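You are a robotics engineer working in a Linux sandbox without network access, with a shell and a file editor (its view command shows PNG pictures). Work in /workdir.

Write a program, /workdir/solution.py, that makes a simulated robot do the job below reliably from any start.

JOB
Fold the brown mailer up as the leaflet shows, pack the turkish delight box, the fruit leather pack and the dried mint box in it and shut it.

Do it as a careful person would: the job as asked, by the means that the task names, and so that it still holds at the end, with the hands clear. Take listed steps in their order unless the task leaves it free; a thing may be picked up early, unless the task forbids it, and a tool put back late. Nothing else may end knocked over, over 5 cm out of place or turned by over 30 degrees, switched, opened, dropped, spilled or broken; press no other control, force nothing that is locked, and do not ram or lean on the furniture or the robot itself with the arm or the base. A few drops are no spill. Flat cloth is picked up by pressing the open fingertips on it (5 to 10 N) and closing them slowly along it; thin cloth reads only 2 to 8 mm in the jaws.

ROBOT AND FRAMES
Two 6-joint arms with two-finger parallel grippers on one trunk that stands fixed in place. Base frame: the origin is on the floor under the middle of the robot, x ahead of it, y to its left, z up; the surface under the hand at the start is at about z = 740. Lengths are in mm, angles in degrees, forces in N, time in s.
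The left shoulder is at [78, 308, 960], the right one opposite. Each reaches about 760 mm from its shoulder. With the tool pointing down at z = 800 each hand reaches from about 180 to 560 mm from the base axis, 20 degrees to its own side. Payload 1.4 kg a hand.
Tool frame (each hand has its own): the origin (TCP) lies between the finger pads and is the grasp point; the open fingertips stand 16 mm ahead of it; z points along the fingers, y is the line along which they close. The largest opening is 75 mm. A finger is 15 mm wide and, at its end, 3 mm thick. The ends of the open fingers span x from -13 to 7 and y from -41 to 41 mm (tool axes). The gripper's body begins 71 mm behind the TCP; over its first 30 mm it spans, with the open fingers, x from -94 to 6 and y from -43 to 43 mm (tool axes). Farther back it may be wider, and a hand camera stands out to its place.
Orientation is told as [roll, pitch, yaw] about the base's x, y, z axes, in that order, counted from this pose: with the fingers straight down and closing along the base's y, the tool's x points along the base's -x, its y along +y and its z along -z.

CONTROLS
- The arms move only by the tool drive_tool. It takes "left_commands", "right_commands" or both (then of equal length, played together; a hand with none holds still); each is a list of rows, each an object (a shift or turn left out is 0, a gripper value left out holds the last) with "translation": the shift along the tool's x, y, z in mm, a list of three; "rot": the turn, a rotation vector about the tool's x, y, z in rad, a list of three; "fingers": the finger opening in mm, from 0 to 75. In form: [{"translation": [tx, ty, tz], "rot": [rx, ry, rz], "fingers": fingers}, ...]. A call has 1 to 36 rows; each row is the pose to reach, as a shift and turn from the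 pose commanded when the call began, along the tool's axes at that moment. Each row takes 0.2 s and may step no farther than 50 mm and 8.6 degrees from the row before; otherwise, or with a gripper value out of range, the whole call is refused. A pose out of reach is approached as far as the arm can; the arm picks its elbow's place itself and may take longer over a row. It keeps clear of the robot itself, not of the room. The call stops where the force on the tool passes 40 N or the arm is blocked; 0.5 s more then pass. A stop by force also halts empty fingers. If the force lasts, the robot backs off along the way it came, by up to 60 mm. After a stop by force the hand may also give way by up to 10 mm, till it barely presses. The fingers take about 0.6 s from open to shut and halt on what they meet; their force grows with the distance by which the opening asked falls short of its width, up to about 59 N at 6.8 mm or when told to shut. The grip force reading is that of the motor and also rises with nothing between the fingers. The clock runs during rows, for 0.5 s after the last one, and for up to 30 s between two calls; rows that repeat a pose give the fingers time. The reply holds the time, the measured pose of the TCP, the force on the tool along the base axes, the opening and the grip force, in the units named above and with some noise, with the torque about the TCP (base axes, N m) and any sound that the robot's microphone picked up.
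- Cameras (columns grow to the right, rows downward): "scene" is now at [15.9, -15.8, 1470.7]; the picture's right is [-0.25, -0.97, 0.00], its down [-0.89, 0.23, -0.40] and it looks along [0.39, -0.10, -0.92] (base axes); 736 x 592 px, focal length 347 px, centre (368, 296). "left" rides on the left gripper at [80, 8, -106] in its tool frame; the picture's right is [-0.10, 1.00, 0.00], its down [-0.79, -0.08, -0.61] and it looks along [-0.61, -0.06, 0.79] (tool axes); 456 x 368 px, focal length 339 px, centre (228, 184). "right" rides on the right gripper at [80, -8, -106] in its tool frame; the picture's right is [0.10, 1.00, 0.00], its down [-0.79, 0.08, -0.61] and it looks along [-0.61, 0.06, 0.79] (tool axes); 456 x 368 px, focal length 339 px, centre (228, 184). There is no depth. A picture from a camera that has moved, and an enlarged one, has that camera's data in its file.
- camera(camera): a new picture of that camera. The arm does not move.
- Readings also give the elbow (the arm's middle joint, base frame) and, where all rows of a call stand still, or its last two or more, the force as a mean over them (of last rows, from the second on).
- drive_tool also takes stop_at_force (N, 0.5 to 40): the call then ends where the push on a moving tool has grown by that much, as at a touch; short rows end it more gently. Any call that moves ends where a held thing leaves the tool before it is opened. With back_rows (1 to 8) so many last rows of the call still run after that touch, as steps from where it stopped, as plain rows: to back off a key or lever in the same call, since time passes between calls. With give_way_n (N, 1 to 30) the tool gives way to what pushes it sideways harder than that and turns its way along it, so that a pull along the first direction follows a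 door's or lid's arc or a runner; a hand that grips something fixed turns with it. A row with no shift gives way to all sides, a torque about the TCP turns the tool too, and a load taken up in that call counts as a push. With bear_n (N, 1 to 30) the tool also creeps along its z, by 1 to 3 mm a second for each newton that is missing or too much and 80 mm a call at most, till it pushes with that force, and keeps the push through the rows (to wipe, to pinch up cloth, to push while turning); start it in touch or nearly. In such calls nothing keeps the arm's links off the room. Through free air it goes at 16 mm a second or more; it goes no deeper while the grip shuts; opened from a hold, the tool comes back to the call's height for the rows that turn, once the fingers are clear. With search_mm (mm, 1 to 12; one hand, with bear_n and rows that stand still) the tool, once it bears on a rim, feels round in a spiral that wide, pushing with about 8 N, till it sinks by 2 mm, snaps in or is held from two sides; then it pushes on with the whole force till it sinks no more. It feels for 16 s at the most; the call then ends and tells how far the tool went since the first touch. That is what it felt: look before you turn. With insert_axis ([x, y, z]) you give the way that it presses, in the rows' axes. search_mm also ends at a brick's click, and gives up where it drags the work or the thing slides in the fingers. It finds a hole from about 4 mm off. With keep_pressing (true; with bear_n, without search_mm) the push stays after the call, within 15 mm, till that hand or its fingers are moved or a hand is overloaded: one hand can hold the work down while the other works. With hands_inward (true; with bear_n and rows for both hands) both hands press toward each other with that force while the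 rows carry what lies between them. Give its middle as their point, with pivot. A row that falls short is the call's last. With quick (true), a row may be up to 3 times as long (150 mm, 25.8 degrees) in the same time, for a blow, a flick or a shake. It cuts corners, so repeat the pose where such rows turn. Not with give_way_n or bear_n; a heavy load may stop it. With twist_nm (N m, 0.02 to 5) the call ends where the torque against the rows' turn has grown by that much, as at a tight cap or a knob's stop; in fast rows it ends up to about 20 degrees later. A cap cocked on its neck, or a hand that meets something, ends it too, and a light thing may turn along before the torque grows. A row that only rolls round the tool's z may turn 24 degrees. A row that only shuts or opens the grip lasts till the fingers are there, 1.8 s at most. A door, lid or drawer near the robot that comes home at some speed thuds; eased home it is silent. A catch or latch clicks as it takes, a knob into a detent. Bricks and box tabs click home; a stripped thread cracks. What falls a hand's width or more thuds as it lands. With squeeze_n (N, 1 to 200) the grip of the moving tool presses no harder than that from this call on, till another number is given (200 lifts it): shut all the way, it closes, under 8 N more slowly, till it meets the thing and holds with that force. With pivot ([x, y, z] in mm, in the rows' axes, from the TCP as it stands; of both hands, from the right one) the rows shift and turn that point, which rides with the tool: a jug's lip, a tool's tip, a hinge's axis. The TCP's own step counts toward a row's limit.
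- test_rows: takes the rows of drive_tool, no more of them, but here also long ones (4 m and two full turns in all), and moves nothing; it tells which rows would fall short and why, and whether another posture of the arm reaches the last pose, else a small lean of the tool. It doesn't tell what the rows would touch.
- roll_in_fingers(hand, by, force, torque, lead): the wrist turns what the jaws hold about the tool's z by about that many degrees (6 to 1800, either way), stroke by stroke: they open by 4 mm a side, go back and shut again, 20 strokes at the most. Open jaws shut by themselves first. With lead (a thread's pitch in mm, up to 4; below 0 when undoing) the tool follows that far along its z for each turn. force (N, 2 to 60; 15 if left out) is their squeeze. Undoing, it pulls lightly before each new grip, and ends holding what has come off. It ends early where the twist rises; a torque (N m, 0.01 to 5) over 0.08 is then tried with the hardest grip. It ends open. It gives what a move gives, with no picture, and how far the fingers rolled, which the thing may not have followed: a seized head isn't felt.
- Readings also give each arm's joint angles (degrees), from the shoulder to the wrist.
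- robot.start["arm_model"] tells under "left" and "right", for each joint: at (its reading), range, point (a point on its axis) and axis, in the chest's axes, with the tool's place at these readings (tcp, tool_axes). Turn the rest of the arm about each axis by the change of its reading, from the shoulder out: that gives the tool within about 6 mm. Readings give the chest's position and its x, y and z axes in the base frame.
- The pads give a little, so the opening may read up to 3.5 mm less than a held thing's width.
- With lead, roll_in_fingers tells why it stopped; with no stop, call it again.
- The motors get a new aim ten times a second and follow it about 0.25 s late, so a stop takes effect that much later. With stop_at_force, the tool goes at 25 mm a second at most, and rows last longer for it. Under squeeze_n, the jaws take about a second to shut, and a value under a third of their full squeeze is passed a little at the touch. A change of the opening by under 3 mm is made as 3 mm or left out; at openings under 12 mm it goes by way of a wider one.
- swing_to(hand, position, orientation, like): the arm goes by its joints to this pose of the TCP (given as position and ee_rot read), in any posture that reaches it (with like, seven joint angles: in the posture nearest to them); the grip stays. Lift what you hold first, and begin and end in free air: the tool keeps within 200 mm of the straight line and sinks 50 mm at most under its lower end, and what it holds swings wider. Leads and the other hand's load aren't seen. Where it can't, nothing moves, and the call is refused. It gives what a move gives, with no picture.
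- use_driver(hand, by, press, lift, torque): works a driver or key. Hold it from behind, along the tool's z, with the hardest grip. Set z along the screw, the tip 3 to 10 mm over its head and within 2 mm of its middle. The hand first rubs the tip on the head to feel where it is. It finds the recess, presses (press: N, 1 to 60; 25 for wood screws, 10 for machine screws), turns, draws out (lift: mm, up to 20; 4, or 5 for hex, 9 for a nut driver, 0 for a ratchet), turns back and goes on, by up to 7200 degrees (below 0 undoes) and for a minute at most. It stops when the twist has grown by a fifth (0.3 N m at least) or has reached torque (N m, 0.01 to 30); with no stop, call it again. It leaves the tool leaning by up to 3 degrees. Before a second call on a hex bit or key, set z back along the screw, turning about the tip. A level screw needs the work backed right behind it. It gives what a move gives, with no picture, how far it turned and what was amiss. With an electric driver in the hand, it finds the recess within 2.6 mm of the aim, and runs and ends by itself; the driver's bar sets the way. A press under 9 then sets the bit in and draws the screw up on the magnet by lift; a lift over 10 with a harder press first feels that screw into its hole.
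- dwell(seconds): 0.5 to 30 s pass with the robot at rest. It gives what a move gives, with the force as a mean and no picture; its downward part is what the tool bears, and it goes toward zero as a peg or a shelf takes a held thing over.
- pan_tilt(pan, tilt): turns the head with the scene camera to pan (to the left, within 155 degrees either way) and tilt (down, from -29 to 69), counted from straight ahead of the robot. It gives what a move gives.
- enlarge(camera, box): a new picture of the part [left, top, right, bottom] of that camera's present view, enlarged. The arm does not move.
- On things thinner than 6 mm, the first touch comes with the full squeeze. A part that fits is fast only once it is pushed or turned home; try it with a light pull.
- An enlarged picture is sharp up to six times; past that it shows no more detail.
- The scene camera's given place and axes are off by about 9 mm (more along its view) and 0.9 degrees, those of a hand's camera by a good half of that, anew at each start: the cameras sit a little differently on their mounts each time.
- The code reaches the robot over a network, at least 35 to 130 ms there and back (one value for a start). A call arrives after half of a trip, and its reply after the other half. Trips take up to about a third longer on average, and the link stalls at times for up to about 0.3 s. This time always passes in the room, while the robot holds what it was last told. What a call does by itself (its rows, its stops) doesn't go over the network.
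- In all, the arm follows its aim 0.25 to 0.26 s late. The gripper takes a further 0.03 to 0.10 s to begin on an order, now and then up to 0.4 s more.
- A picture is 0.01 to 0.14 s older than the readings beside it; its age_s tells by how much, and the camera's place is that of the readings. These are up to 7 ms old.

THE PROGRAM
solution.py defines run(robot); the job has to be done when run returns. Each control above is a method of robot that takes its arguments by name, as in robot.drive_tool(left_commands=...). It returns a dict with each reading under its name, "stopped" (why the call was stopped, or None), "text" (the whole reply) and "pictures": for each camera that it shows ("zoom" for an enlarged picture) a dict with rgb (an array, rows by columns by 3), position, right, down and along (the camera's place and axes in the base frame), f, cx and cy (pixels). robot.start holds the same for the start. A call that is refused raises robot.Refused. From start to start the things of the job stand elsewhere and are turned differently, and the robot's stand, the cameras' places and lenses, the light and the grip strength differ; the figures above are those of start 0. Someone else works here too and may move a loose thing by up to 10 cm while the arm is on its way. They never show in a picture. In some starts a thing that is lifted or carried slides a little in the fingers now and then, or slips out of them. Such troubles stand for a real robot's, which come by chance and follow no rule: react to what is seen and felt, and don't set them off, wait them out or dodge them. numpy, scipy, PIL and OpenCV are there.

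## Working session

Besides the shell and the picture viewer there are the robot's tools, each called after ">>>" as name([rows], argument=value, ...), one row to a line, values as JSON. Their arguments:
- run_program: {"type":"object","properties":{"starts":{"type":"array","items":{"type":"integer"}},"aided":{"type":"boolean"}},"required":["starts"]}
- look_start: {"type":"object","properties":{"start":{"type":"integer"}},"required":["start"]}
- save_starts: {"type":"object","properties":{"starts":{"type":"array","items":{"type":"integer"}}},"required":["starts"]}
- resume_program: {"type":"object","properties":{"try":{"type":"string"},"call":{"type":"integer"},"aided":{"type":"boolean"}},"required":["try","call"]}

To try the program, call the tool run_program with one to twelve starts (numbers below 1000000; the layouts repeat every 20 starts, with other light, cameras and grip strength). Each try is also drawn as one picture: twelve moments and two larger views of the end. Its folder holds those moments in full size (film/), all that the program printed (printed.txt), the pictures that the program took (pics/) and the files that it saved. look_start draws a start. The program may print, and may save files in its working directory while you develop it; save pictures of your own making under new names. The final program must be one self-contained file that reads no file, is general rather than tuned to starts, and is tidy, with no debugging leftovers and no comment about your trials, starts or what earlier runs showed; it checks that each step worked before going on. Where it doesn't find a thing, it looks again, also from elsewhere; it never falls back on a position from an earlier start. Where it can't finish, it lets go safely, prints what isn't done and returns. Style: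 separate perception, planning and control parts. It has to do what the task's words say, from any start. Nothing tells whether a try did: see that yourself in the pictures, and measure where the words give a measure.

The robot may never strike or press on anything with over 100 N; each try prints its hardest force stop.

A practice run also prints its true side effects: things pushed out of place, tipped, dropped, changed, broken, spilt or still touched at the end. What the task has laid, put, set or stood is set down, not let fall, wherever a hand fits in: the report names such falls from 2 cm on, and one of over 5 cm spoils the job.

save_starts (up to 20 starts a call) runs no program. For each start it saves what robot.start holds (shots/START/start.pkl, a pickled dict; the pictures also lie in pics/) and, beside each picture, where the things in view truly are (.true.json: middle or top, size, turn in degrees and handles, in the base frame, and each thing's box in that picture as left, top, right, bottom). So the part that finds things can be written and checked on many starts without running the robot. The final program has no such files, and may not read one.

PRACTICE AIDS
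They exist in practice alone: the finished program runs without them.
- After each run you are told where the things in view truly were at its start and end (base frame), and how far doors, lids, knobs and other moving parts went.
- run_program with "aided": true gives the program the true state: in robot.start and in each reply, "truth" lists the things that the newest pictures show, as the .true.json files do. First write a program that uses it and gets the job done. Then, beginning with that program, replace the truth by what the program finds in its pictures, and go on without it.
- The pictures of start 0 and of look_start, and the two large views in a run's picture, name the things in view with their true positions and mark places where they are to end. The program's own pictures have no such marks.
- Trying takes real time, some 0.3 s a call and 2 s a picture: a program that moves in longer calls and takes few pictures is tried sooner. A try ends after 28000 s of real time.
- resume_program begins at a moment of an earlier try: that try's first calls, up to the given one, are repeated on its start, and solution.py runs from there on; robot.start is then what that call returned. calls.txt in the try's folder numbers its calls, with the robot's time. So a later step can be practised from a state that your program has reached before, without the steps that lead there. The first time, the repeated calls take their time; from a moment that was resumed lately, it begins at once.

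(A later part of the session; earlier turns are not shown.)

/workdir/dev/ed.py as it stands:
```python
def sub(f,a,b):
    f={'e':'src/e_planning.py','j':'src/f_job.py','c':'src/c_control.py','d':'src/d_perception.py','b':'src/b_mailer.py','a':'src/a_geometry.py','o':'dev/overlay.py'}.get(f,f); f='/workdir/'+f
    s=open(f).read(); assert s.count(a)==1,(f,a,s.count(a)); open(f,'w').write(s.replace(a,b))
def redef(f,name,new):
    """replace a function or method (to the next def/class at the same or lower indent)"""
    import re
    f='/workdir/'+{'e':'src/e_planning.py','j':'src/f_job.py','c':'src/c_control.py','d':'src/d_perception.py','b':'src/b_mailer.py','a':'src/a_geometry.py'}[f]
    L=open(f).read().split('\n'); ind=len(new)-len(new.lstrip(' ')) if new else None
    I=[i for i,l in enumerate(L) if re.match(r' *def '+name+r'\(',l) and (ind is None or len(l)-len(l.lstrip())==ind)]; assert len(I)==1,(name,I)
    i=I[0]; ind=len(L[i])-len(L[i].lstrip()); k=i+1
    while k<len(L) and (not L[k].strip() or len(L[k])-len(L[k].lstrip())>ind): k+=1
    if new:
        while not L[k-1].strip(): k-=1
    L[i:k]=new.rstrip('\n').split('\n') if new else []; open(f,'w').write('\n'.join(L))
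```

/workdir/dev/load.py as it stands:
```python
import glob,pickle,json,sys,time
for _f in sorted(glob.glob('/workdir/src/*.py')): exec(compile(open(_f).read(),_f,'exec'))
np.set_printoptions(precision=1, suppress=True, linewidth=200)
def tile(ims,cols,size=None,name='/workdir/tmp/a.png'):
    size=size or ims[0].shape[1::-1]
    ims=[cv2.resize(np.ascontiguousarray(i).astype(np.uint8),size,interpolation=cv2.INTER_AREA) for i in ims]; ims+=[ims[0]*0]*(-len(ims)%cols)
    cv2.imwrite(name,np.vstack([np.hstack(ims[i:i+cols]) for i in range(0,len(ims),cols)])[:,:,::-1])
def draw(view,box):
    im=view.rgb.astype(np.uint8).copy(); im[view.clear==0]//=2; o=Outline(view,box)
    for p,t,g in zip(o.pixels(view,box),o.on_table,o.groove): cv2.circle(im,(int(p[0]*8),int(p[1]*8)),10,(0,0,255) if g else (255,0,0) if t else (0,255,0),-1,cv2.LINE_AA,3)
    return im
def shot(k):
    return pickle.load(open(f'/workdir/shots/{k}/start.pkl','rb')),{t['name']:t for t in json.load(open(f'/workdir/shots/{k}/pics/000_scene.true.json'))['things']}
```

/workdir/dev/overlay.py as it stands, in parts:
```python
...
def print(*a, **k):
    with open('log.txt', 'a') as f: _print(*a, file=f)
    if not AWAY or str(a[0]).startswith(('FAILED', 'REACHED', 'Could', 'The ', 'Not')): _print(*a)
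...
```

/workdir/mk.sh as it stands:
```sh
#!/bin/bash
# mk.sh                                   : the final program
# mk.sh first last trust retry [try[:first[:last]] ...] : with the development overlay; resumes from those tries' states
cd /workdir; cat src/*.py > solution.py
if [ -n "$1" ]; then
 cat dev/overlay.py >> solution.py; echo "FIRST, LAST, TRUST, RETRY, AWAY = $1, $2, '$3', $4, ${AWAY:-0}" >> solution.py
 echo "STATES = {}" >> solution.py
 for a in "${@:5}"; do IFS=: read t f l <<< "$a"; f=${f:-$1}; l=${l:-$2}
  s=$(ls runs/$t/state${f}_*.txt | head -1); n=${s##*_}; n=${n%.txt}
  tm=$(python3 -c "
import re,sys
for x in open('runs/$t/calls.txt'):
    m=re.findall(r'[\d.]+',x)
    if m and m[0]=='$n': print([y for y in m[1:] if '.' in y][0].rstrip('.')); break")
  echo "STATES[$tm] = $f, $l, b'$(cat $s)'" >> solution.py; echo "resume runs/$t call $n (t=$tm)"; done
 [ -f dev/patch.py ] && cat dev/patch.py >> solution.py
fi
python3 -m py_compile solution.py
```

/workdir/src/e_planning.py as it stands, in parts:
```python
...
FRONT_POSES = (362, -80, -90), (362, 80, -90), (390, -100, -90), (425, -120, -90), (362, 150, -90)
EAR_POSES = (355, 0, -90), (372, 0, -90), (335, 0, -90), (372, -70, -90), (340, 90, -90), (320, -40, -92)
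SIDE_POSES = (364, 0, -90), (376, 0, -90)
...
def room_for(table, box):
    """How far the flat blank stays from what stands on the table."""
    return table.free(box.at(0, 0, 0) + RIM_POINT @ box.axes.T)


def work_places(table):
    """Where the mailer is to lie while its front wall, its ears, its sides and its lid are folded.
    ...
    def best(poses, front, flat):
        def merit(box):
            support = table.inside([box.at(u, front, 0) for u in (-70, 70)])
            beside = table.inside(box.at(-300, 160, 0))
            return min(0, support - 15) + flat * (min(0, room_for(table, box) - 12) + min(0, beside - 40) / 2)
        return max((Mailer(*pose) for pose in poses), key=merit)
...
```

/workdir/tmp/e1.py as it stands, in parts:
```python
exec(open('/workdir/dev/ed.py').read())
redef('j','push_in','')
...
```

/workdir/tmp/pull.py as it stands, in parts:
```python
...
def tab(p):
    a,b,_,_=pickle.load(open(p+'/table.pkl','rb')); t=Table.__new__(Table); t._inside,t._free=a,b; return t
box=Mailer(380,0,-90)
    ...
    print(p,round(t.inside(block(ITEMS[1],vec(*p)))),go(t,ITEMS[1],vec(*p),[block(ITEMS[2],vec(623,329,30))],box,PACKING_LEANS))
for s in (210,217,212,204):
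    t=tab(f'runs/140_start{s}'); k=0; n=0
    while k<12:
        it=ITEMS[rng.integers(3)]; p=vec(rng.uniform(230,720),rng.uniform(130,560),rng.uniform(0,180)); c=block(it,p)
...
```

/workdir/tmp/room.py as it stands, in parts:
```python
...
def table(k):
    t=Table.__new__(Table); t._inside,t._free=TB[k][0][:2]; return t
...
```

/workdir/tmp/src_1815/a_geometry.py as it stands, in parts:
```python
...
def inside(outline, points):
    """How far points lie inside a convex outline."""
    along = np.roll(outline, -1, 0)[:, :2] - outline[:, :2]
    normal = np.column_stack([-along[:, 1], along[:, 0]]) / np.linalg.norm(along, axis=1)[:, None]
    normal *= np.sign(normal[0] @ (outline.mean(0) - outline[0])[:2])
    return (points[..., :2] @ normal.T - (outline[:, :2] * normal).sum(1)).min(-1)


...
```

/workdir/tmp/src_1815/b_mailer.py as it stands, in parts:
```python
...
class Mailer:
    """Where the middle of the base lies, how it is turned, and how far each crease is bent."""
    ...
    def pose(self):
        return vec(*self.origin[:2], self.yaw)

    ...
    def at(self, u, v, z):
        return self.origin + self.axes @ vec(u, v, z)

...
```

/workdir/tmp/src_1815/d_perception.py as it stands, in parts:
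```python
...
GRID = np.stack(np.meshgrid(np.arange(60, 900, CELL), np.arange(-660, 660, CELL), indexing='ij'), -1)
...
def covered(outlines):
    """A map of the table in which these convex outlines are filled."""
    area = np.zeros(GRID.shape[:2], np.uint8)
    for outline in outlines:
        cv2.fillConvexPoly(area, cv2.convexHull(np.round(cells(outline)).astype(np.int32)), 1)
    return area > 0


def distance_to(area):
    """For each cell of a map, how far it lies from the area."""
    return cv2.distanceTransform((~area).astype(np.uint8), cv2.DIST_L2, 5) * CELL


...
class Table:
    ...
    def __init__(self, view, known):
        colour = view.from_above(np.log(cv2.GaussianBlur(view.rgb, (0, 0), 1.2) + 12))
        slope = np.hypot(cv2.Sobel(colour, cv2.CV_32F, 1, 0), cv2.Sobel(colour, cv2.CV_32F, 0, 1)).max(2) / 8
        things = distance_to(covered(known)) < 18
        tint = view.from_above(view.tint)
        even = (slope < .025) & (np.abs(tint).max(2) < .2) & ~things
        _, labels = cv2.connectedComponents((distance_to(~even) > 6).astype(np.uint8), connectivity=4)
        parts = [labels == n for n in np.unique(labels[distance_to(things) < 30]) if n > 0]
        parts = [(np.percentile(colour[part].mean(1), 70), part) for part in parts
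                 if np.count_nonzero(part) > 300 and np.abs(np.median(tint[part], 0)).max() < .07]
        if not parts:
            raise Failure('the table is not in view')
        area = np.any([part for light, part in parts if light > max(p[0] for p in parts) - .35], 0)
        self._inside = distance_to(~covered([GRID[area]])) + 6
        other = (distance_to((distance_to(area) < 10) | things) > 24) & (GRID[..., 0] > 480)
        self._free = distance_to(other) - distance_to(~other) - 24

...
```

```bash
cd /workdir && python3 - <<'EOF'
exec(open('dev/ed.py').read())
sub('d',"""        self._inside = distance_to(~covered([GRID[area]])) + 6
""","""        top = covered([GRID[area]])
        self._inside = distance_to(~top) - distance_to(top) + 6
""")
sub('e',"return min(0, support - 15) + flat * (min(0, room_for(table, box) - 12) + min(0, beside - 40) / 2)","return np.clip(support, 6, 15) + flat * (min(12, room_for(table, box)) + np.clip(beside, 6, 40) / 2)")
EOF
sed -i 's/t._inside,t._free=a,b; return t/t._inside,t._free=a-distance_to(a>6.01),b; return t/; s/for s in (210,217,212,204)/for s in (210,217)/; s/while k<12/while k<25/' tmp/pull.py; cat >> tmp/pull.py <<'EOF'
import re
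for p in sorted(glob.glob('runs/1[34]*/table.pkl')):
    d=p[:-10]; line=[l for l in open(d+'/log.txt') if 'places' in l][0]
    old=np.array([float(x) for x in re.findall(r'-?\d+\.\d*',line)][:12]); new=np.concatenate([m.pose for m in work_places(tab(d))])
    if np.abs(old-new).max()>.1: print('differs',d,old,new)
EOF
timeout 550 python3 tmp/pull.py
```

```text
(560, 310, 90) -9 (1, [(array([-26., -97.]), 39, '0.3s')])
(470, 240, 90) -23 (1, [(array([ 68., -18.]), 35, '0.1s')])
(455, 215, 90) -18 (1, [(array([100.,   0.]), 51, '0.1s')])
(580, 300, 80) 19 (0, [])
210 [696. 192. 171.] 171 (1, [(array([-70.,   0.]), 127, '0.5s')])
210 [499. 142. 136.] 64 (1, [(array([35., 61.]), 48, '0.5s')])
210 [705. 352.  21.] 79 (1, [(array([-87., -50.]), 56, '0.4s')])
210 [639. 251.  39.] 107 (1, [(array([-39., -10.]), 89, '0.5s')])
210 [519. 141. 121.] 74 (1, [(array([20., 35.]), 65, '0.6s')])
210 [488. 194. 174.] 28 (1, [(array([35., 20.]), 40, '0.2s')])
210 [589. 211.  71.] 96 (1, [(array([-40.,   0.]), 71, '0.6s')])
210 [673. 137.  55.] 214 (1, [(array([-113.,  113.]), 71, '0.6s')])
210 [720. 243. 153.] 145 (1, [(array([-97., -26.]), 100, '0.6s')])
210 [603. 141.  80.] 145 (1, [(array([-50.,  87.]), 59, '0.5s')])
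210 [464. 185.  40.] 31 (1, [(array([92., 92.]), 34, '0.2s')])
210 [702. 362. 139.] 60 (2, [(array([ -65., -113.]), 90, '0.4s'), (array([-35., -61.]), 106, '0.5s')])
210 [696. 196.  92.] 163 (1, [(array([-130.,    0.]), 81, '0.5s')])
210 [535. 180.  20.] 77 (1, [(array([18., 68.]), 49, '0.7s')])
210 [694. 280. 136.] 113 (1, [(array([-92., -92.]), 113, '0.5s')])
210 [544. 150.  12.] 101 (1, [(array([ 0., 70.]), 60, '0.5s')])
210 [677. 352.  55.] 66 (1, [(array([-87., -50.]), 43, '0.3s')])
210 [474. 146. 150.] 46 (1, [(array([71., 71.]), 49, '0.4s')])
210 [638. 284. 170.] 59 (1, [(array([-61., -35.]), 43, '0.4s')])
210 [714. 305.  54.] 123 (1, [(array([-155.,  -41.]), 51, '0.4s')])
210 [707. 203. 110.] 163 (1, [(array([-160.,    0.]), 63, '0.6s')])
210 [491. 198.  50.] 46 (1, [(array([49., 49.]), 47, '0.3s')])
210 [511. 187. 129.] 54 (1, [(array([39., 10.]), 73, '0.3s')])
210 [702. 244. 129.] 150 (1, [(array([-113.,  -65.]), 120, '0.4s')])
210 [625. 247. 113.] 83 (1, [(array([-49., -49.]), 83, '0.3s')])
share 0.78125
217 [623. 512. 163.] 94 (1, [(array([-28., -28.]), 120, '0.5s')])
217 [667. 310.  48.] 288 (1, [(array([-68., -18.]), 284, '0.5s')])
217 [662. 219. 101.] 352 (1, [(array([-100.,    0.]), 262, '0.5s')])
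217 [611. 530. 157.] 70 (1, [(array([-28., -28.]), 95, '0.5s')])
217 [618. 420.  76.] 178 (1, [(array([-39., -10.]), 188, '0.7s')])
217 [406. 167.  67.] 76 (1, [(array([-35.,  61.]), 45, '0.4s')])
217 [703. 557.   8.] 58 (1, [(array([-113., -113.]), 156, '0.3s')])
217 [688. 518. 129.] 74 (1, [(array([-113., -113.]), 174, '0.4s')])
217 [561. 439. 103.] 159 (1, [(array([-20., -35.]), 190, '1.2s')])
217 [675. 455.  32.] 150 (1, [(array([-49., -49.]), 190, '0.5s')])
217 [484. 185.  94.] 172 (1, [(array([-49.,  49.]), 127, '0.7s')])
217 [657. 295.  91.] 301 (1, [(array([-126.,  -34.]), 237, '0.6s')])
217 [616. 285.  98.] 307 (1, [(array([-39., -10.]), 272, '0.8s')])
217 [654. 523. 114.] 66 (2, [(array([-92., -92.]), 149, '0.4s'), (array([-28., -28.]), 174, '1.2s')])
217 [711. 445. 149.] 155 (1, [(array([-113.,  -65.]), 210, '0.4s')])
217 [474. 208. 148.] 149 (1, [(array([-20.,  35.]), 132, '0.6s')])
217 [696. 227.  29.] 372 (1, [(array([-100.,    0.]), 282, '0.4s')])
217 [400. 166. 117.] 78 (1, [(array([-35.,  61.]), 51, '0.4s')])
217 [682. 532. 106.] 62 (2, [(array([-113., -113.]), 160, '0.5s'), (array([-28., -28.]), 186, '1.4s')])
217 [602. 198.  36.] 276 (1, [(array([ 0., 40.]), 279, '0.5s')])
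217 [719. 335.  53.] 259 (1, [(array([-155.,  -41.]), 254, '0.5s')])
217 [412. 180.  94.] 100 (1, [(array([-61.,  35.]), 46, '0.6s')])
217 [622. 513. 176.] 98 (1, [(array([-28., -28.]), 123, '0.6s')])
217 [687. 200. 148.] 361 (1, [(array([-70.,   0.]), 298, '0.5s')])
217 [639. 531.  80.] 61 (1, [(array([-92., -92.]), 144, '0.4s')])
share 0.49019607843137253
differs runs/140_start217 [ 425. -120.  -90.  372.    0.  -90.  364.    0.  -90.  385.    0.  -90.] [362. -80. -90. 372.   0. -90. 364.   0. -90. 385.   0. -90.]
```

```bash
cd /workdir && grep -n "_POSES\b.*=" -A1 src/e_planning.py | head -12; cat > tmp/wp.py <<'EOF'
exec(open('/workdir/tmp/pull.py').read().split("box=Mailer")[0])
import re
for p in sorted(glob.glob('runs/1[1-4]*/table.pkl'),key=lambda p:int(p.split('start')[1][:-10])%20):
    d=p[:-10]; k=int(d.split('start')[1])%20
    if k not in (10,17): continue
    t=tab(d); line=[l for l in open(d+'/log.txt') if 'places' in l][0]; print(d,line[:90])
    for poses,front in ((FRONT_POSES,-130),(EAR_POSES,-57),(SIDE_POSES,-57)):
        print('   ',[(p[:2],round(t.inside([Mailer(*p).at(u,front,0) for u in (-70,70)])),round(min(12,room_for(t,Mailer(*p)))),round(min(40,t.inside(Mailer(*p).at(-300,160,0))))) for p in poses])
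EOF
python3 tmp/wp.py
```

```text
8:FRONT_POSES = (362, -80, -90), (362, 80, -90), (390, -100, -90), (425, -120, -90), (362, 150, -90)
9:EAR_POSES = (355, 0, -90), (372, 0, -90), (335, 0, -90), (372, -70, -90), (340, 90, -90), (320, -40, -92)
10:SIDE_POSES = (364, 0, -90), (376, 0, -90)
11-LID_POSE = 385, 0, -90
runs/140_start210   places [ 425. -120.  -90.] [372. -70. -90.] [376.   0. -90.] [385.   0. -90.] [695.4  45
    [((362, -80), -48, 12, 40), ((362, 80), -90, 12, -38), ((390, -100), -15, 12, 40), ((425, -120), 25, 12, 40), ((362, 150), -134, 12, -87)]
    [((355, 0), -4, 12, 17), ((372, 0), 13, 12, 28), ((335, 0), -24, 12, 0), ((372, -70), 32, 12, 40), ((340, 90), -56, 12, -60), ((320, -40), -26, 12, 31)]
    [((364, 0), 5, 12, 23), ((376, 0), 17, 12, 32)]
runs/129_start130   places [ 425. -120.  -90.] [372. -70. -90.] [376.   0. -90.] [385.   0. -90.] [689.3  39
    [((362, -80), -43, 12, 40), ((362, 80), -88, 12, -38), ((390, -100), -10, 12, 40), ((425, -120), 30, 10, 40), ((362, 150), -134, 12, -87)]
    [((355, 0), 0, 12, 17), ((372, 0), 20, 12, 28), ((335, 0), -18, 12, 0), ((372, -70), 37, 12, 40), ((340, 90), -56, 12, -60), ((320, -40), -21, 12, 29)]
    [((364, 0), 13, 12, 23), ((376, 0), 24, 12, 32)]
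runs/114_start110   places [ 425. -120.  -90.] [372. -70. -90.] [376.   0. -90.] [385.   0. -90.] [690.   24
    [((362, -80), -42, 12, 40), ((362, 80), -98, 12, -49), ((390, -100), -10, 12, 40), ((425, -120), 31, 12, 40), ((362, 150), -145, 1, -98)]
    [((355, 0), 1, 12, 0), ((372, 0), 18, 12, 15), ((335, 0), -17, 12, -15), ((372, -70), 39, 12, 40), ((340, 90), -68, 12, -71), ((320, -40), -19, 12, 17)]
    [((364, 0), 12, 12, 10), ((376, 0), 21, 12, 17)]
runs/114_start117   places [ 425. -120.  -90.] [355.   0. -90.] [364.   0. -90.] [385.   0. -90.] [620.7 181
    [((362, -80), -54, 12, 40), ((362, 80), -54, 12, 40), ((390, -100), -26, 12, 40), ((425, -120), 13, 12, 40), ((362, 150), -54, 12, 40)]
    [((355, 0), 16, 12, 40), ((372, 0), 33, 12, 40), ((335, 0), -8, 12, 40), ((372, -70), 33, 12, 40), ((340, 90), -3, 12, 40), ((320, -40), -25, 12, 40)]
    [((364, 0), 25, 12, 40), ((376, 0), 37, 12, 40)]
runs/129_start137   places [362. -80. -90.] [372.   0. -90.] [376.   0. -90.] [385.   0. -90.] [634.8 190.2 
    [((362, -80), -66, 12, 40), ((362, 80), -66, 12, 40), ((390, -100), -38, 12, 40), ((425, -120), -5, 12, 40), ((362, 150), -66, 12, 40)]
    [((355, 0), 0, 12, 40), ((372, 0), 21, 12, 40), ((335, 0), -20, 12, 40), ((372, -70), 21, 12, 40), ((340, 90), -15, 12, 40), ((320, -40), -37, 12, 40)]
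    [((364, 0), 13, 12, 40), ((376, 0), 25, 12, 40)]
runs/140_start217   places [ 425. -120.  -90.] [372.   0. -90.] [364.   0. -90.] [385.   0. -90.] [624.  188
    [((362, -80), -58, 12, 40), ((362, 80), -58, 12, 40), ((390, -100), -30, 12, 40), ((425, -120), 5, 12, 40), ((362, 150), -58, 12, 40)]
    [((355, 0), 12, 12, 40), ((372, 0), 29, 12, 40), ((335, 0), -12, 12, 40), ((372, -70), 29, 12, 40), ((340, 90), -7, 12, 40), ((320, -40), -29, 12, 40)]
    [((364, 0), 21, 12, 40), ((376, 0), 33, 12, 40)]
```

```bash
cd /workdir && python3 - <<'EOF'
exec(open('dev/ed.py').read())
sub('e',"return np.clip(support, 6, 15) + flat * (min(12, room_for(table, box)) + np.clip(beside, 6, 40) / 2)","return min(15, support) + flat * (min(12, room_for(table, box)) + np.clip(beside, 6, 40) / 2)")
EOF
cat > tmp/wp.py <<'EOF'
exec(open('/workdir/tmp/pull.py').read().split("box=Mailer")[0])
import re
for p in sorted(glob.glob('runs/1[1-4]*/table.pkl'),key=lambda p:int(p.split('start')[1][:-10])%20):
    d=p[:-10]; t=tab(d); line=[l for l in open(d+'/log.txt') if 'places' in l][0]
    old=np.array([float(x) for x in re.findall(r'-?\d+\.\d*',line)][:12]); P=work_places(t); new=np.concatenate([m.pose for m in P])
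    print(d[5:],*[m.pose[:2].astype(int) for m in P[:3]],'sup',[round(t.inside([m.at(u,f,0) for u in (-70,70)])) for m,f in zip(P,(-130,-57,-57))],'room',[round(room_for(t,m)) for m in P[:2]],'DIFF %s'%old if np.abs(old-new).max()>.1 else '')
EOF
python3 tmp/wp.py
```

```text
140_start200 [362  80] [355   0] [364   0] sup [90, 156, 165] room [79, 27] 
129_start120 [362  80] [355   0] [364   0] sup [94, 160, 169] room [73, 19] 
133_start141 [ 390 -100] [355   0] [364   0] sup [26, 64, 73] room [90, 150] 
129_start121 [ 390 -100] [355   0] [364   0] sup [18, 56, 65] room [111, 168] 
140_start202 [362 -80] [355   0] [364   0] sup [42, 112, 121] room [35, 38] 
129_start122 [362 -80] [355   0] [364   0] sup [50, 112, 121] room [31, 34] 
133_start163 [362 150] [320 -40] [364   0] sup [66, 83, 131] room [-36, -30] 
129_start143 [362 150] [320 -40] [364   0] sup [58, 75, 125] room [-31, -28] 
114_start103 [362 150] [320 -40] [364   0] sup [58, 76, 125] room [-40, -22] 
140_start203 [362 150] [320 -40] [364   0] sup [70, 91, 137] room [-32, -38] 
140_start204 [362 150] [320 -40] [364   0] sup [70, 90, 137] room [13, 8] 
133_start144 [362 150] [320 -40] [364   0] sup [66, 79, 129] room [2, 20] 
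114_start104 [362 150] [320 -40] [364   0] sup [70, 87, 137] room [6, 10] 
129_start125 [ 390 -100] [355   0] [364   0] sup [26, 60, 69] room [63, 129] 
133_start145 [ 390 -100] [355   0] [364   0] sup [26, 64, 73] room [63, 120] 
133_start146 [ 390 -100] [355   0] [364   0] sup [26, 60, 69] room [43, 108] 
129_start126 [ 390 -100] [355   0] [364   0] sup [18, 56, 65] room [58, 118] 
129_start127 [362 -80] [355   0] [364   0] sup [42, 108, 117] room [15, 49] 
140_start207 [362 -80] [355   0] [364   0] sup [34, 100, 109] room [23, 45] 
114_start108 [ 390 -100] [355   0] [364   0] sup [22, 60, 69] room [35, 78] 
133_start148 [ 390 -100] [355   0] [364   0] sup [22, 64, 73] room [35, 74] 
133_start149 [362  80] [355   0] [364   0] sup [50, 112, 121] room [16, 14] 
114_start109 [362 150] [335   0] [364   0] sup [74, 116, 145] room [10, 18] 
140_start210 [ 425 -120] [372 -70] [376   0] sup [25, 32, 17] room [18, 90] 
129_start130 [ 425 -120] [372 -70] [376   0] sup [30, 37, 24] room [10, 82] 
114_start110 [ 425 -120] [372 -70] [376   0] sup [31, 39, 21] room [28, 99] 
140_start211 [362 -80] [355   0] [364   0] sup [2, 72, 81] room [28, 54] 
129_start131 [ 390 -100] [355   0] [364   0] sup [10, 48, 57] room [19, 68] 
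133_start152 [362 150] [340  90] [364   0] sup [90, 141, 165] room [30, 2] 
140_start212 [362 150] [340  90] [364   0] sup [90, 141, 161] room [29, 9] 
114_start112 [362 150] [340  90] [364   0] sup [86, 137, 157] room [47, 20] 
114_start113 [362 -80] [355   0] [364   0] sup [50, 116, 125] room [31, 58] 
133_start153 [362 -80] [355   0] [364   0] sup [30, 96, 105] room [54, 78] 
133_start154 [362 150] [320 -40] [364   0] sup [63, 79, 129] room [8, 12] 
140_start214 [362 150] [320 -40] [364   0] sup [62, 79, 127] room [10, 6] 
129_start134 [362 150] [340  90] [364   0] sup [62, 109, 129] room [10, 6] 
114_start114 [362 150] [340  90] [364   0] sup [72, 121, 137] room [11, 0] 
133_start155 [362  80] [335   0] [364   0] sup [46, 92, 121] room [54, 18] 
114_start115 [362  80] [335   0] [364   0] sup [42, 88, 117] room [67, 23] 
140_start216 [362  80] [355   0] [364   0] sup [90, 156, 165] room [57, 14] 
114_start116 [362  80] [355   0] [364   0] sup [82, 148, 157] room [58, 32] 
114_start117 [ 425 -120] [355   0] [364   0] sup [13, 16, 25] room [23, 86] 
129_start137 [ 425 -120] [372   0] [376   0] sup [-5, 21, 25] room [37, 81] DIFF [362. -80. -90. 372.   0. -90. 376.   0. -90. 385.   0. -90.]
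140_start217 [ 425 -120] [372   0] [364   0] sup [5, 29, 21] room [27, 69] 
133_start158 [362 -80] [355   0] [364   0] sup [38, 104, 113] room [67, 79] 
129_start138 [362  80] [355   0] [364   0] sup [22, 82, 91] room [109, 94] 
140_start219 [362  80] [320 -40] [364   0] sup [75, 96, 145] room [-38, -2] 
114_start119 [362 150] [320 -40] [364   0] sup [68, 83, 133] room [-22, 8] 
```

```bash
cd /workdir && ./mk.sh && head -40 solution.py && python3 - <<'EOF'
import ast, builtins, re
src=open('solution.py').read(); tree=ast.parse(src)
defined=set(dir(builtins))
for n in ast.walk(tree):
    if isinstance(n,(ast.FunctionDef,ast.ClassDef)): defined.add(n.name)
    if isinstance(n,ast.Name) and isinstance(n.ctx,ast.Store): defined.add(n.id)
    if isinstance(n,ast.arg): defined.add(n.arg)
    if isinstance(n,ast.alias): defined.add((n.asname or n.name).split('.')[0])
    if isinstance(n,ast.ExceptHandler) and n.name: defined.add(n.name)
print('undefined',{n.id for n in ast.walk(tree) if isinstance(n,ast.Name)}-defined)
names=[n.name for n in ast.walk(tree) if isinstance(n,(ast.FunctionDef,ast.ClassDef))]+[t.id for n in tree.body if isinstance(n,ast.Assign) for x in n.targets for t in ast.walk(x) if isinstance(t,ast.Name)]+[(a.asname or a.name) for n in ast.walk(tree) if isinstance(n,(ast.Import,ast.ImportFrom)) for a in n.names]
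print('unused',[n for n in names if len(re.findall(r'\b'+n+r'\b',src))<2])
print('comments',[l for l in src.splitlines() if '#' in l][:40]); print(max(map(len,src.splitlines())), sum(len(l)>140 for l in src.splitlines()))
EOF
```

```text
"""Folds the brown mailer up, packs the three things in it and shuts it.

The parts, in order: geometry, the mailer, control, perception, planning, the job.
Lengths are in mm, angles in degrees, forces in N. "Tip" is the point between the ends of the fingers.
"""
import copy
import itertools
import re
from collections import namedtuple
from contextlib import contextmanager

import cv2
import numpy as np
from scipy.ndimage import gaussian_filter1d
from scipy.optimize import least_squares
from scipy.spatial.transform import Rotation

HANDS = ('left', 'right')
SIDE = {'left': -1, 'right': 1}
OTHER = {'left': 'right', 'right': 'left'}
UP = np.array([0., 0., 1.])
TABLE = 740.


class Failure(Exception):
    """A step that could not be done."""


# ================================================================== geometry

def vec(*a):
    return np.array(a, float)


def unit(a):
    a = np.asarray(a, float)
    return a / max(np.linalg.norm(a), 1e-9)


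def sin(deg):
undefined set()
unused []
comments ['# ================================================================== geometry', '# ================================================================ the mailer', '# =================================================================== control', 'TIP = vec(0, 0, 16)                                    # from the TCP, in tool axes', 'WRIST = vec(-44.1, 0, -182.3)                          # from the tip, as are the next two', 'JOINT_STIFFNESS = vec(80, 80, 80, 11, 11, 11)          # N m / rad', 'JOINT_FRICTION = vec(.3, .65, .45, .4, .4, .1)         # degrees by which a motor trails its command', 'JOINT_PLAY = vec(.16, 0, 0, .06, .03, 0)               # degrees by which a link trails its motor', 'LARGEST_TRIM = 1.6                                     # degrees that a joint may rest off its command in free air', 'LONGEST_LEAD = 80                                      # mm that the command may run ahead of the tool', '# ================================================================ perception', "Item = namedtuple('Item', 'name size tint')             # the tint is counted from that of the table", 'FINGER_END = vec(4.8, 0, -.3)                           # what a hand camera sees of the fingers, from the tip', '# ================================================================== planning', "TRUNK = 150.                                            # the robot's own front", 'PARKED = vec(-15, -20, 95, 70, 90, 0)                   # joint angles that leave the head camera a free view', '# Places of the mailer (x, y, yaw) that the arms can serve, the handiest first:', 'LEANS = range(-28, 25, 4)                               # of a hand that takes an item; the positive ones lower its body', '# ===================================================================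 the job', '    # ------------------------------------------------------------ basic moves', '    # ------------------------------------------------------------ the things', '    # ------------------------------------------------------------ the blank', '    # ------------------------------------------------------------ the lid']
157 21
```

>>> run_program(starts=[221,225,226,228,229,233,235,238,230,237,223,239], aided=false)

```text
start 221: the program ran to its end; ended at 1547 s after 540 calls; force stops 3, the hardest at 44 N; side effects: none; picture: runs/141_start221/film.png
truly, at the start (base frame, mm): brown mailer middle [326.0, -112.0, 741.0], turned -99.0 degrees; turkish delight box middle [628.0, -1.0, 751.0], turned 85.0 degrees; brown mailer inside top [330.0, -112.0, 743.0], turned -99.0 degrees; fruit leather pack middle [519.0, 47.0, 749.0], turned 124.0 degrees; dried mint box middle [420.0, 210.0, 749.0], turned 102.0 degrees; brown mailer front wall middle [238.0, -98.0, 741.0], turned to -0.0 degrees (shut 90.0, open 0.0); brown mailer back wall middle [414.0, -125.0, 741.0], turned to -0.0 degrees (shut 90.0, open 0.0); brown mailer right outer wall middle [306.0, -236.0, 741.0], turned to -0.0 degrees (shut 90.0, open 0.0); brown mailer right front ear middle [221.0, -211.0, 741.0], turned to -0.0 degrees (shut 90.0, open 0.0); brown mailer right back ear middle [394.0, -239.0, 741.0], turned to 0.0 degrees (shut 90.0, open 0.0); brown mailer left inner wall middle [357.0, 83.0, 741.0], turned to 0.0 degrees (shut 90.0, open 0.0); brown mailer right wall top middle [301.0, -271.0, 741.0], turned to 0.0 degrees (shut 90.0, open 0.0); brown mailer left outer wall middle [345.0, 13.0, 741.0], turned to -0.0 degrees (shut 90.0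, open 0.0); brown mailer left front ear middle [257.0, 16.0, 741.0], turned to -0.0 degrees (shut 90.0, open 0.0); brown mailer left wall top middle [351.0, 48.0, 741.0], turned to 0.0 degrees (shut 90.0, open 0.0); brown mailer left back ear middle [430.0, -12.0, 741.0], turned to 0.0 degrees (shut 90.0, open 0.0)
truly, at the end (base frame, mm): dried mint box middle [399.0, -11.0, 792.0], turned -91.0 degrees; brown mailer right wall top middle [387.0, -93.0, 807.0], turned to 87.0 degrees (shut 90.0, open 0.0); brown mailer left wall top middle [391.0, 87.0, 807.0], turned to 83.5 degrees (shut 90.0, open 0.0); brown mailer right outer wall middle [387.0, -97.0, 774.0], turned to 89.6 degrees (shut 90.0, open 0.0); brown mailer left outer wall middle [391.0, 90.0, 774.0], turned to 89.6 degrees (shut 90.0, open 0.0); brown mailer right inner wall middle [387.0, -90.0, 775.0], turned to 92.4 degrees (shut 90.0, open 0.0); brown mailer right lid wing middle [388.0, -81.0, 780.0], turned to 99.7 degrees (shut 90.0, open 0.0); brown mailer left inner wall middle [391.0, 83.0, 775.0], turned to 95.8 degrees (shut 90.0, open 0.0)
truly, parts that move: brown mailer front wall turns from 90 (shut) to 0 (open) degrees: -0 at the start, -0 to 146.4 on the way, 89.3 at the end; brown mailer back wall turns from 90 (shut) to 0 (open) degrees: -0 at the start, -11.3 to 91.2 on the way, 90.9 at the end; brown mailer right outer wall turns from 90 (shut) to 0 (open) degrees: -0 at the start, -2 to 90.5 on the way, 89.6 at the end; brown mailer right front ear turns from 90 (shut) to 0 (open) degrees: -0 at the start, -22.7 to 138.4 on the way, 89.5 at the end; brown mailer right back ear turns from 90 (shut) to 0 (open) degrees: 0 at the start, 0 to 122.4 on the way, 89.5 at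 the end; brown mailer left inner wall turns from 90 (shut) to 0 (open) degrees: 0 at the start, 0 to 123.3 on the way, 95.8 at the end; brown mailer right wall top turns from 90 (shut) to 0 (open) degrees: 0 at the start, -0.1 to 88.6 on the way, 87 at the end; brown mailer left outer wall turns from 90 (shut) to 0 (open) degrees: -0 at the start, -5.1 to 90.4 on the way, 89.6 at the end
The mailer is folded, packed and shut.

start 225: the program ran to its end; ended at 1405 s after 502 calls; force stops 0; side effects: none; picture: runs/141_start225/film.png
truly, at the start (base frame, mm): brown mailer middle [407.0, -175.0, 741.0], turned -71.0 degrees; turkish delight box middle [411.0, 254.0, 751.0], turned -12.0 degrees; brown mailer inside top [411.0, -174.0, 743.0], turned -71.0 degrees; fruit leather pack middle [535.0, 106.0, 749.0], turned 77.0 degrees; dried mint box middle [524.0, 259.0, 749.0], turned 64.0 degrees; brown mailer left front ear middle [287.0, -95.0, 741.0], turned to -0.0 degrees (shut 90.0, open 0.0); brown mailer front wall middle [323.0, -204.0, 741.0], turned to 0.0 degrees (shut 90.0, open 0.0); brown mailer left outer wall middle [366.0, -56.0, 741.0], turned to -0.0 degrees (shut 90.0, open 0.0); brown mailer left wall top middle [355.0, -22.0, 741.0], turned to 0.0 degrees (shut 90.0, open 0.0); brown mailer left inner wall middle [343.0, 11.0, 741.0], turned to 0.0 degrees (shut 90.0, open 0.0); brown mailer left back ear middle [453.0, -38.0, 741.0], turned to 0.0 degrees (shut 90.0, open 0.0); brown mailer back wall middle [491.0, -147.0, 741.0], turned to -0.0 degrees (shut 90.0, open 0.0); brown mailer right front ear middle [361.0, -312.0, 741.0], turned to -0.0 degrees (shut 90.0, open 0.0); brown mailer right outer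 wall middle [447.0, -295.0, 741.0], turned to -0.0 degrees (shut 90.0, open 0.0); brown mailer left lid wing middle [540.0, -18.0, 741.0], turned to 0.0 degrees (shut 90.0, open 0.0); brown mailer right wall top middle [459.0, -329.0, 741.0], turned to 0.0 degrees (shut 90.0, open 0.0)
truly, at the end (base frame, mm): brown mailer middle [390.0, -3.0, 741.0], turned -91.0 degrees; dried mint box middle [401.0, -8.0, 792.0], turned 89.0 degrees; brown mailer left wall top middle [392.0, 87.0, 807.0], turned to 78.5 degrees (shut 90.0, open 0.0); brown mailer right wall top middle [389.0, -93.0, 807.0], turned to 79.5 degrees (shut 90.0, open 0.0)
truly, parts that move: brown mailer left front ear turns from 90 (shut) to 0 (open) degrees: -0 at the start, -24.9 to 137.9 on the way, 89.5 at the end; brown mailer front wall turns from 90 (shut) to 0 (open) degrees: 0 at the start, 0 to 147.1 on the way, 89.3 at the end; brown mailer left outer wall turns from 90 (shut) to 0 (open) degrees: -0 at the start, -5.7 to 90.5 on the way, 89.7 at the end; brown mailer left wall top turns from 90 (shut) to 0 (open) degrees: 0 at the start, 0 to 80.2 on the way, 78.5 at the end; brown mailer left inner wall turns from 90 (shut) to 0 (open) degrees: 0 at the start, 0 to 122.6 on the way, 100.8 at the end; brown mailer left back ear turns from 90 (shut) to 0 (open) degrees: 0 at the start, 0 to 124.8 on the way, 89.5 at the end; brown mailer back wall turns from 90 (shut) to 0 (open) degrees: -0 at the start, -11.1 to 91.2 on the way, 90.9 at the end; brown mailer right front ear turns from 90 (shut) to 0 (open) degrees: -0 at the start, -24.9 to 138.5 on the way, 89.5 at the end
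The mailer is folded, packed and shut.

start 226: the program ran to its end; ended at 1577 s after 554 calls; force stops 1, the hardest at 41 N; side effects: none; picture: runs/141_start226/film.png
truly, at the start (base frame, mm): brown mailer middle [412.0, -325.0, 741.0], turned -126.0 degrees; turkish delight box middle [534.0, 83.0, 751.0], turned -53.0 degrees; brown mailer inside top [415.0, -327.0, 743.0], turned -126.0 degrees; fruit leather pack middle [531.0, -17.0, 749.0], turned 177.0 degrees; dried mint box middle [319.0, 1.0, 749.0], turned -28.0 degrees; brown mailer front wall middle [340.0, -273.0, 741.0], turned to 0.0 degrees (shut 90.0, open 0.0); brown mailer right front ear middle [273.0, -366.0, 741.0], turned to -0.0 degrees (shut 90.0, open 0.0); brown mailer right outer wall middle [337.0, -427.0, 741.0], turned to -0.0 degrees (shut 90.0, open 0.0); brown mailer right wall top middle [316.0, -456.0, 741.0], turned to 0.0 degrees (shut 90.0, open 0.0); brown mailer right inner wall middle [296.0, -484.0, 741.0], turned to 0.0 degrees (shut 90.0, open 0.0); brown mailer back wall middle [484.0, -377.0, 741.0], turned to -0.0 degrees (shut 90.0, open 0.0); brown mailer left front ear middle [409.0, -180.0, 741.0], turned to -0.0 degrees (shut 90.0, open 0.0); brown mailer right back ear middle [415.0, -470.0, 741.0], turned to 0.0 degrees (shut 90.0, open 0.0); brown mailer left outer wall middle [486.0, -223.0, 741.0], turned to -0.0 degrees (shut 90.0, open 0.0); brown mailer left wall top middle [507.0, -194.0, 741.0], turned to 0.0 degrees (shut 90.0, open 0.0); brown mailer left back ear middle [550.0, -284.0, 741.0], turned to 0.0 degrees (shut 90.0, open 0.0)
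truly, at the end (base frame, mm): dried mint box middle [399.0, -19.0, 792.0], turned 88.0 degrees; brown mailer right wall top middle [384.0, -104.0, 807.0], turned to 80.5 degrees (shut 90.0, open 0.0); brown mailer left wall top middle [390.0, 76.0, 807.0], turned to 78.5 degrees (shut 90.0, open 0.0); brown mailer right outer wall middle [384.0, -108.0, 774.0], turned to 89.6 degrees (shut 90.0, open 0.0); brown mailer right inner wall middle [384.0, -101.0, 776.0], turned to 98.8 degrees (shut 90.0, open 0.0); brown mailer right lid wing middle [385.0, -92.0, 780.0], turned to 99.5 degrees (shut 90.0, open 0.0); brown mailer left outer wall middle [390.0, 79.0, 774.0], turned to 89.7 degrees (shut 90.0, open 0.0); brown mailer left inner wall middle [390.0, 72.0, 776.0], turned to 100.7 degrees (shut 90.0, open 0.0); brown mailer left lid wing middle [391.0, 64.0, 780.0], turned to 99.3 degrees (shut 90.0, open 0.0)
truly, parts that move: brown mailer front wall turns from 90 (shut) to 0 (open) degrees: 0 at the start, 0 to 147.7 on the way, 89.3 at the end; brown mailer right front ear turns from 90 (shut) to 0 (open) degrees: -0 at the start, -26.4 to 138.6 on the way, 89.5 at the end; brown mailer right outer wall turns from 90 (shut) to 0 (open) degrees: -0 at the start, -0.4 to 90.4 on the way, 89.6 at the end; brown mailer right wall top turns from 90 (shut) to 0 (open) degrees: 0 at the start, -0.1 to 81.6 on the way, 80.5 at the end; brown mailer right inner wall turns from 90 (shut) to 0 (open) degrees: 0 at the start, 0 to 122.6 on the way, 98.8 at the end; brown mailer back wall turns from 90 (shut) to 0 (open) degrees: -0 at the start, -7.5 to 91.2 on the way, 91 at the end; brown mailer left front ear turns from 90 (shut) to 0 (open) degrees: -0 at the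 start, -26.4 to 137.6 on the way, 89.5 at the end; brown mailer right back ear turns from 90 (shut) to 0 (open) degrees: 0 at the start, 0 to 123.8 on the way, 89.5 at the end
The mailer is folded, packed and shut.

start 228: the program ran to its end; ended at 1393 s after 508 calls; force stops 0; side effects: none; picture: runs/141_start228/film.png
truly, at the start (base frame, mm): brown mailer middle [380.0, -184.0, 741.0], turned -114.0 degrees; turkish delight box middle [562.0, 139.0, 751.0], turned 39.0 degrees; brown mailer inside top [384.0, -185.0, 743.0], turned -114.0 degrees; fruit leather pack middle [535.0, -18.0, 749.0], turned -111.0 degrees; dried mint box middle [447.0, 153.0, 749.0], turned 124.0 degrees; brown mailer front wall middle [299.0, -148.0, 741.0], turned to -0.0 degrees (shut 90.0, open 0.0); brown mailer right front ear middle [254.0, -254.0, 741.0], turned to -0.0 degrees (shut 90.0, open 0.0); brown mailer left front ear middle [346.0, -43.0, 741.0], turned to -0.0 degrees (shut 90.0, open 0.0); brown mailer right outer wall middle [330.0, -299.0, 741.0], turned to -0.0 degrees (shut 90.0, open 0.0); brown mailer left outer wall middle [431.0, -68.0, 741.0], turned to -0.0 degrees (shut 90.0, open 0.0); brown mailer back wall middle [462.0, -219.0, 741.0], turned to 0.0 degrees (shut 90.0, open 0.0); brown mailer right wall top middle [315.0, -332.0, 741.0], turned to 0.0 degrees (shut 90.0, open 0.0); brown mailer left wall top middle [445.0, -35.0, 741.0], turned to 0.0 degrees (shut 90.0, open 0.0); brown mailer right back ear middle [414.0, -324.0, 741.0], turned to 0.0 degrees (shut 90.0, open 0.0); brown mailer left back ear middle [507.0, -114.0, 741.0], turned to 0.0 degrees (shut 90.0, open 0.0); brown mailer right inner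 wall middle [301.0, -364.0, 741.0], turned to 0.0 degrees (shut 90.0, open 0.0)
truly, at the end (base frame, mm): dried mint box middle [392.0, -16.0, 792.0], turned -93.0 degrees; brown mailer right wall top middle [374.0, -104.0, 807.0], turned to 78.4 degrees (shut 90.0, open 0.0); brown mailer right outer wall middle [374.0, -107.0, 774.0], turned to 89.7 degrees (shut 90.0, open 0.0); brown mailer right inner wall middle [375.0, -100.0, 776.0], turned to 100.9 degrees (shut 90.0, open 0.0); brown mailer left wall top middle [383.0, 76.0, 807.0], turned to 79.5 degrees (shut 90.0, open 0.0)
truly, parts that move: brown mailer front wall turns from 90 (shut) to 0 (open) degrees: -0 at the start, -0 to 145.1 on the way, 89.3 at the end; brown mailer right front ear turns from 90 (shut) to 0 (open) degrees: -0 at the start, -19.4 to 138.2 on the way, 89.5 at the end; brown mailer left front ear turns from 90 (shut) to 0 (open) degrees: -0 at the start, -19.4 to 138.6 on the way, 89.5 at the end; brown mailer right outer wall turns from 90 (shut) to 0 (open) degrees: -0 at the start, -0.3 to 90.5 on the way, 89.7 at the end; brown mailer left outer wall turns from 90 (shut) to 0 (open) degrees: -0 at the start, -6.3 to 90.5 on the way, 89.7 at the end; brown mailer back wall turns from 90 (shut) to 0 (open) degrees: 0 at the start, -13.1 to 91.2 on the way, 90.9 at the end; brown mailer right wall top turns from 90 (shut) to 0 (open) degrees: 0 at the start, 0 to 80.2 on the way, 78.4 at the end; brown mailer left wall top turns from 90 (shut) to 0 (open) degrees: 0 at the start, 0 to 80.6 on the way, 79.5 at the end
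The mailer is folded, packed and shut.

start 229: the program ran to its end; ended at 1562 s after 544 calls; force stops 1, the hardest at 40 N; side effects: none; picture: runs/141_start229/film.png
truly, at the start (base frame, mm): brown mailer middle [244.0, -161.0, 741.0], turned -67.0 degrees; turkish delight box middle [410.0, 101.0, 751.0], turned -89.0 degrees; brown mailer inside top [248.0, -160.0, 743.0], turned -67.0 degrees; fruit leather pack middle [296.0, 176.0, 749.0], turned 8.0 degrees; dried mint box middle [499.0, 130.0, 749.0], turned 105.0 degrees; brown mailer back wall middle [327.0, -127.0, 741.0], turned to -0.0 degrees (shut 90.0, open 0.0); brown mailer right back ear middle [369.0, -234.0, 741.0], turned to 0.0 degrees (shut 90.0, open 0.0); brown mailer lid middle [407.0, -93.0, 741.0], turned to -0.0 degrees (shut 90.0, open 0.0); brown mailer right lid wing middle [448.0, -191.0, 741.0], turned to 0.0 degrees (shut 90.0, open 0.0); brown mailer right outer wall middle [293.0, -277.0, 741.0], turned to -0.0 degrees (shut 90.0, open 0.0); brown mailer right wall top middle [307.0, -311.0, 741.0], turned to 0.0 degrees (shut 90.0, open 0.0); brown mailer tuck flap middle [484.0, -61.0, 741.0], turned to -0.0 degrees (shut 90.0, open 0.0); brown mailer left back ear middle [281.0, -21.0, 741.0], turned to 0.0 degrees (shut 90.0, open 0.0); brown mailer left lid wing middle [367.0, 5.0, 741.0], turned to 0.0 degrees (shut 90.0, open 0.0); brown mailer right inner wall middle [320.0, -343.0, 741.0], turned to 0.0 degrees (shut 90.0, open 0.0); brown mailer front wall middle [162.0, -195.0, 741.0], turned to 0.0 degrees (shut 90.0, open 0.0)
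truly, at the end (base frame, mm): dried mint box middle [388.0, -1.0, 792.0], turned -94.0 degrees; brown mailer right wall top middle [370.0, -93.0, 807.0], turned to 82.1 degrees (shut 90.0, open 0.0); brown mailer left wall top middle [381.0, 87.0, 807.0], turned to 79.9 degrees (shut 90.0, open 0.0); brown mailer right outer wall middle [370.0, -96.0, 774.0], turned to 89.6 degrees (shut 90.0, open 0.0); brown mailer right inner wall middle [370.0, -89.0, 775.0], turned to 97.2 degrees (shut 90.0, open 0.0); brown mailer left outer wall middle [381.0, 90.0, 774.0], turned to 89.7 degrees (shut 90.0, open 0.0); brown mailer right lid wing middle [372.0, -81.0, 780.0], turned to 99.5 degrees (shut 90.0, open 0.0); brown mailer left inner wall middle [380.0, 83.0, 776.0], turned to 99.4 degrees (shut 90.0, open 0.0); brown mailer left lid wing middle [381.0, 75.0, 781.0], turned to 99.6 degrees (shut 90.0, open 0.0)
truly, parts that move: brown mailer back wall turns from 90 (shut) to 0 (open) degrees: -0 at the start, -13.2 to 91.2 on the way, 91.1 at the end; brown mailer right back ear turns from 90 (shut) to 0 (open) degrees: 0 at the start, 0 to 126.4 on the way, 89.5 at the end; brown mailer lid turns from 90 (shut) to 0 (open) degrees: -0 at the start, -19.7 to 91.4 on the way, 91.3 at the end; brown mailer right lid wing turns from 90 (shut) to 0 (open) degrees: 0 at the start, 0 to 172 on the way, 99.5 at the end; brown mailer right outer wall turns from 90 (shut) to 0 (open) degrees: -0 at the start, -0 to 90.4 on the way, 89.6 at the end; brown mailer right wall top turns from 90 (shut) to 0 (open) degrees: 0 at the start, -0.1 to 83.1 on the way, 82.1 at the end; brown mailer tuck flap turns from 90 (shut) to 0 (open) degrees: -0 at the start, -0 to 115.1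 on the way, 88.2 at the end; brown mailer left back ear turns from 90 (shut) to 0 (open) degrees: 0 at the start, 0 to 124.8 on the way, 89.5 at the end
Could not fold the left back ear: stopped in row 8 (right hand): the force on the tool passed its limit at 40 N (the readings are from after the stop); the commanded pose is now the measured one.
Could not pack the fruit leather pack: the fruit leather pack has slipped out of the fingers.
The mailer is folded, packed and shut.

start 233: the program ran to its end; ended at 1463 s after 502 calls; force stops 0; side effects: none; picture: runs/141_start233/film.png
truly, at the start (base frame, mm): brown mailer middle [373.0, -182.0, 741.0], turned -115.0 degrees; turkish delight box middle [459.0, 100.0, 751.0], turned 171.0 degrees; brown mailer inside top [377.0, -183.0, 743.0], turned -115.0 degrees; fruit leather pack middle [582.0, 67.0, 749.0], turned 169.0 degrees; dried mint box middle [275.0, 69.0, 749.0], turned -59.0 degrees; brown mailer front wall middle [293.0, -145.0, 741.0], turned to 0.0 degrees (shut 90.0, open 0.0); brown mailer right front ear middle [246.0, -250.0, 741.0], turned to -0.0 degrees (shut 90.0, open 0.0); brown mailer left front ear middle [342.0, -41.0, 741.0], turned to -0.0 degrees (shut 90.0, open 0.0); brown mailer right outer wall middle [321.0, -296.0, 741.0], turned to -0.0 degrees (shut 90.0, open 0.0); brown mailer left outer wall middle [426.0, -67.0, 741.0], turned to -0.0 degrees (shut 90.0, open 0.0); brown mailer right wall top middle [306.0, -329.0, 741.0], turned to 0.0 degrees (shut 90.0, open 0.0); brown mailer back wall middle [454.0, -219.0, 741.0], turned to -0.0 degrees (shut 90.0, open 0.0); brown mailer left wall top middle [441.0, -35.0, 741.0], turned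 to 0.0 degrees (shut 90.0, open 0.0); brown mailer right back ear middle [405.0, -323.0, 741.0], turned to 0.0 degrees (shut 90.0, open 0.0); brown mailer right inner wall middle [291.0, -361.0, 741.0], turned to 0.0 degrees (shut 90.0, open 0.0); brown mailer left back ear middle [501.0, -114.0, 741.0], turned to 0.0 degrees (shut 90.0, open 0.0)
truly, at the end (base frame, mm): dried mint box middle [397.0, -10.0, 792.0], turned 89.0 degrees; brown mailer right wall top middle [384.0, -96.0, 807.0], turned to 78.8 degrees (shut 90.0, open 0.0); brown mailer left wall top middle [387.0, 85.0, 807.0], turned to 88.7 degrees (shut 90.0, open 0.0); brown mailer right outer wall middle [384.0, -99.0, 774.0], turned to 89.7 degrees (shut 90.0, open 0.0); brown mailer right inner wall middle [384.0, -92.0, 776.0], turned to 100.4 degrees (shut 90.0, open 0.0); brown mailer right lid wing middle [385.0, -84.0, 781.0], turned to 99.8 degrees (shut 90.0, open 0.0)
truly, parts that move: brown mailer front wall turns from 90 (shut) to 0 (open) degrees: 0 at the start, 0 to 147 on the way, 89.3 at the end; brown mailer right front ear turns from 90 (shut) to 0 (open) degrees: -0 at the start, -24.6 to 138.4 on the way, 89.5 at the end; brown mailer left front ear turns from 90 (shut) to 0 (open) degrees: -0 at the start, -24.6 to 138 on the way, 89.5 at the end; brown mailer right outer wall turns from 90 (shut) to 0 (open) degrees: -0 at the start, -2 to 90.4 on the way, 89.7 at the end; brown mailer left outer wall turns from 90 (shut) to 0 (open) degrees: -0 at the start, -4.2 to 90.5 on the way, 89.6 at the end; brown mailer right wall top turns from 90 (shut) to 0 (open) degrees: 0 at the start, 0 to 80.2 on the way, 78.8 at the end; brown mailer back wall turns from 90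 (shut) to 0 (open) degrees: -0 at the start, -10.2 to 91.2 on the way, 91.2 at the end; brown mailer left wall top turns from 90 (shut) to 0 (open) degrees: 0 at the start, 0 to 90.2 on the way, 88.7 at the end
The mailer is folded, packed and shut.

start 235: the program ran to its end; ended at 1501 s after 546 calls; force stops 0; side effects: none; picture: runs/141_start235/film.png
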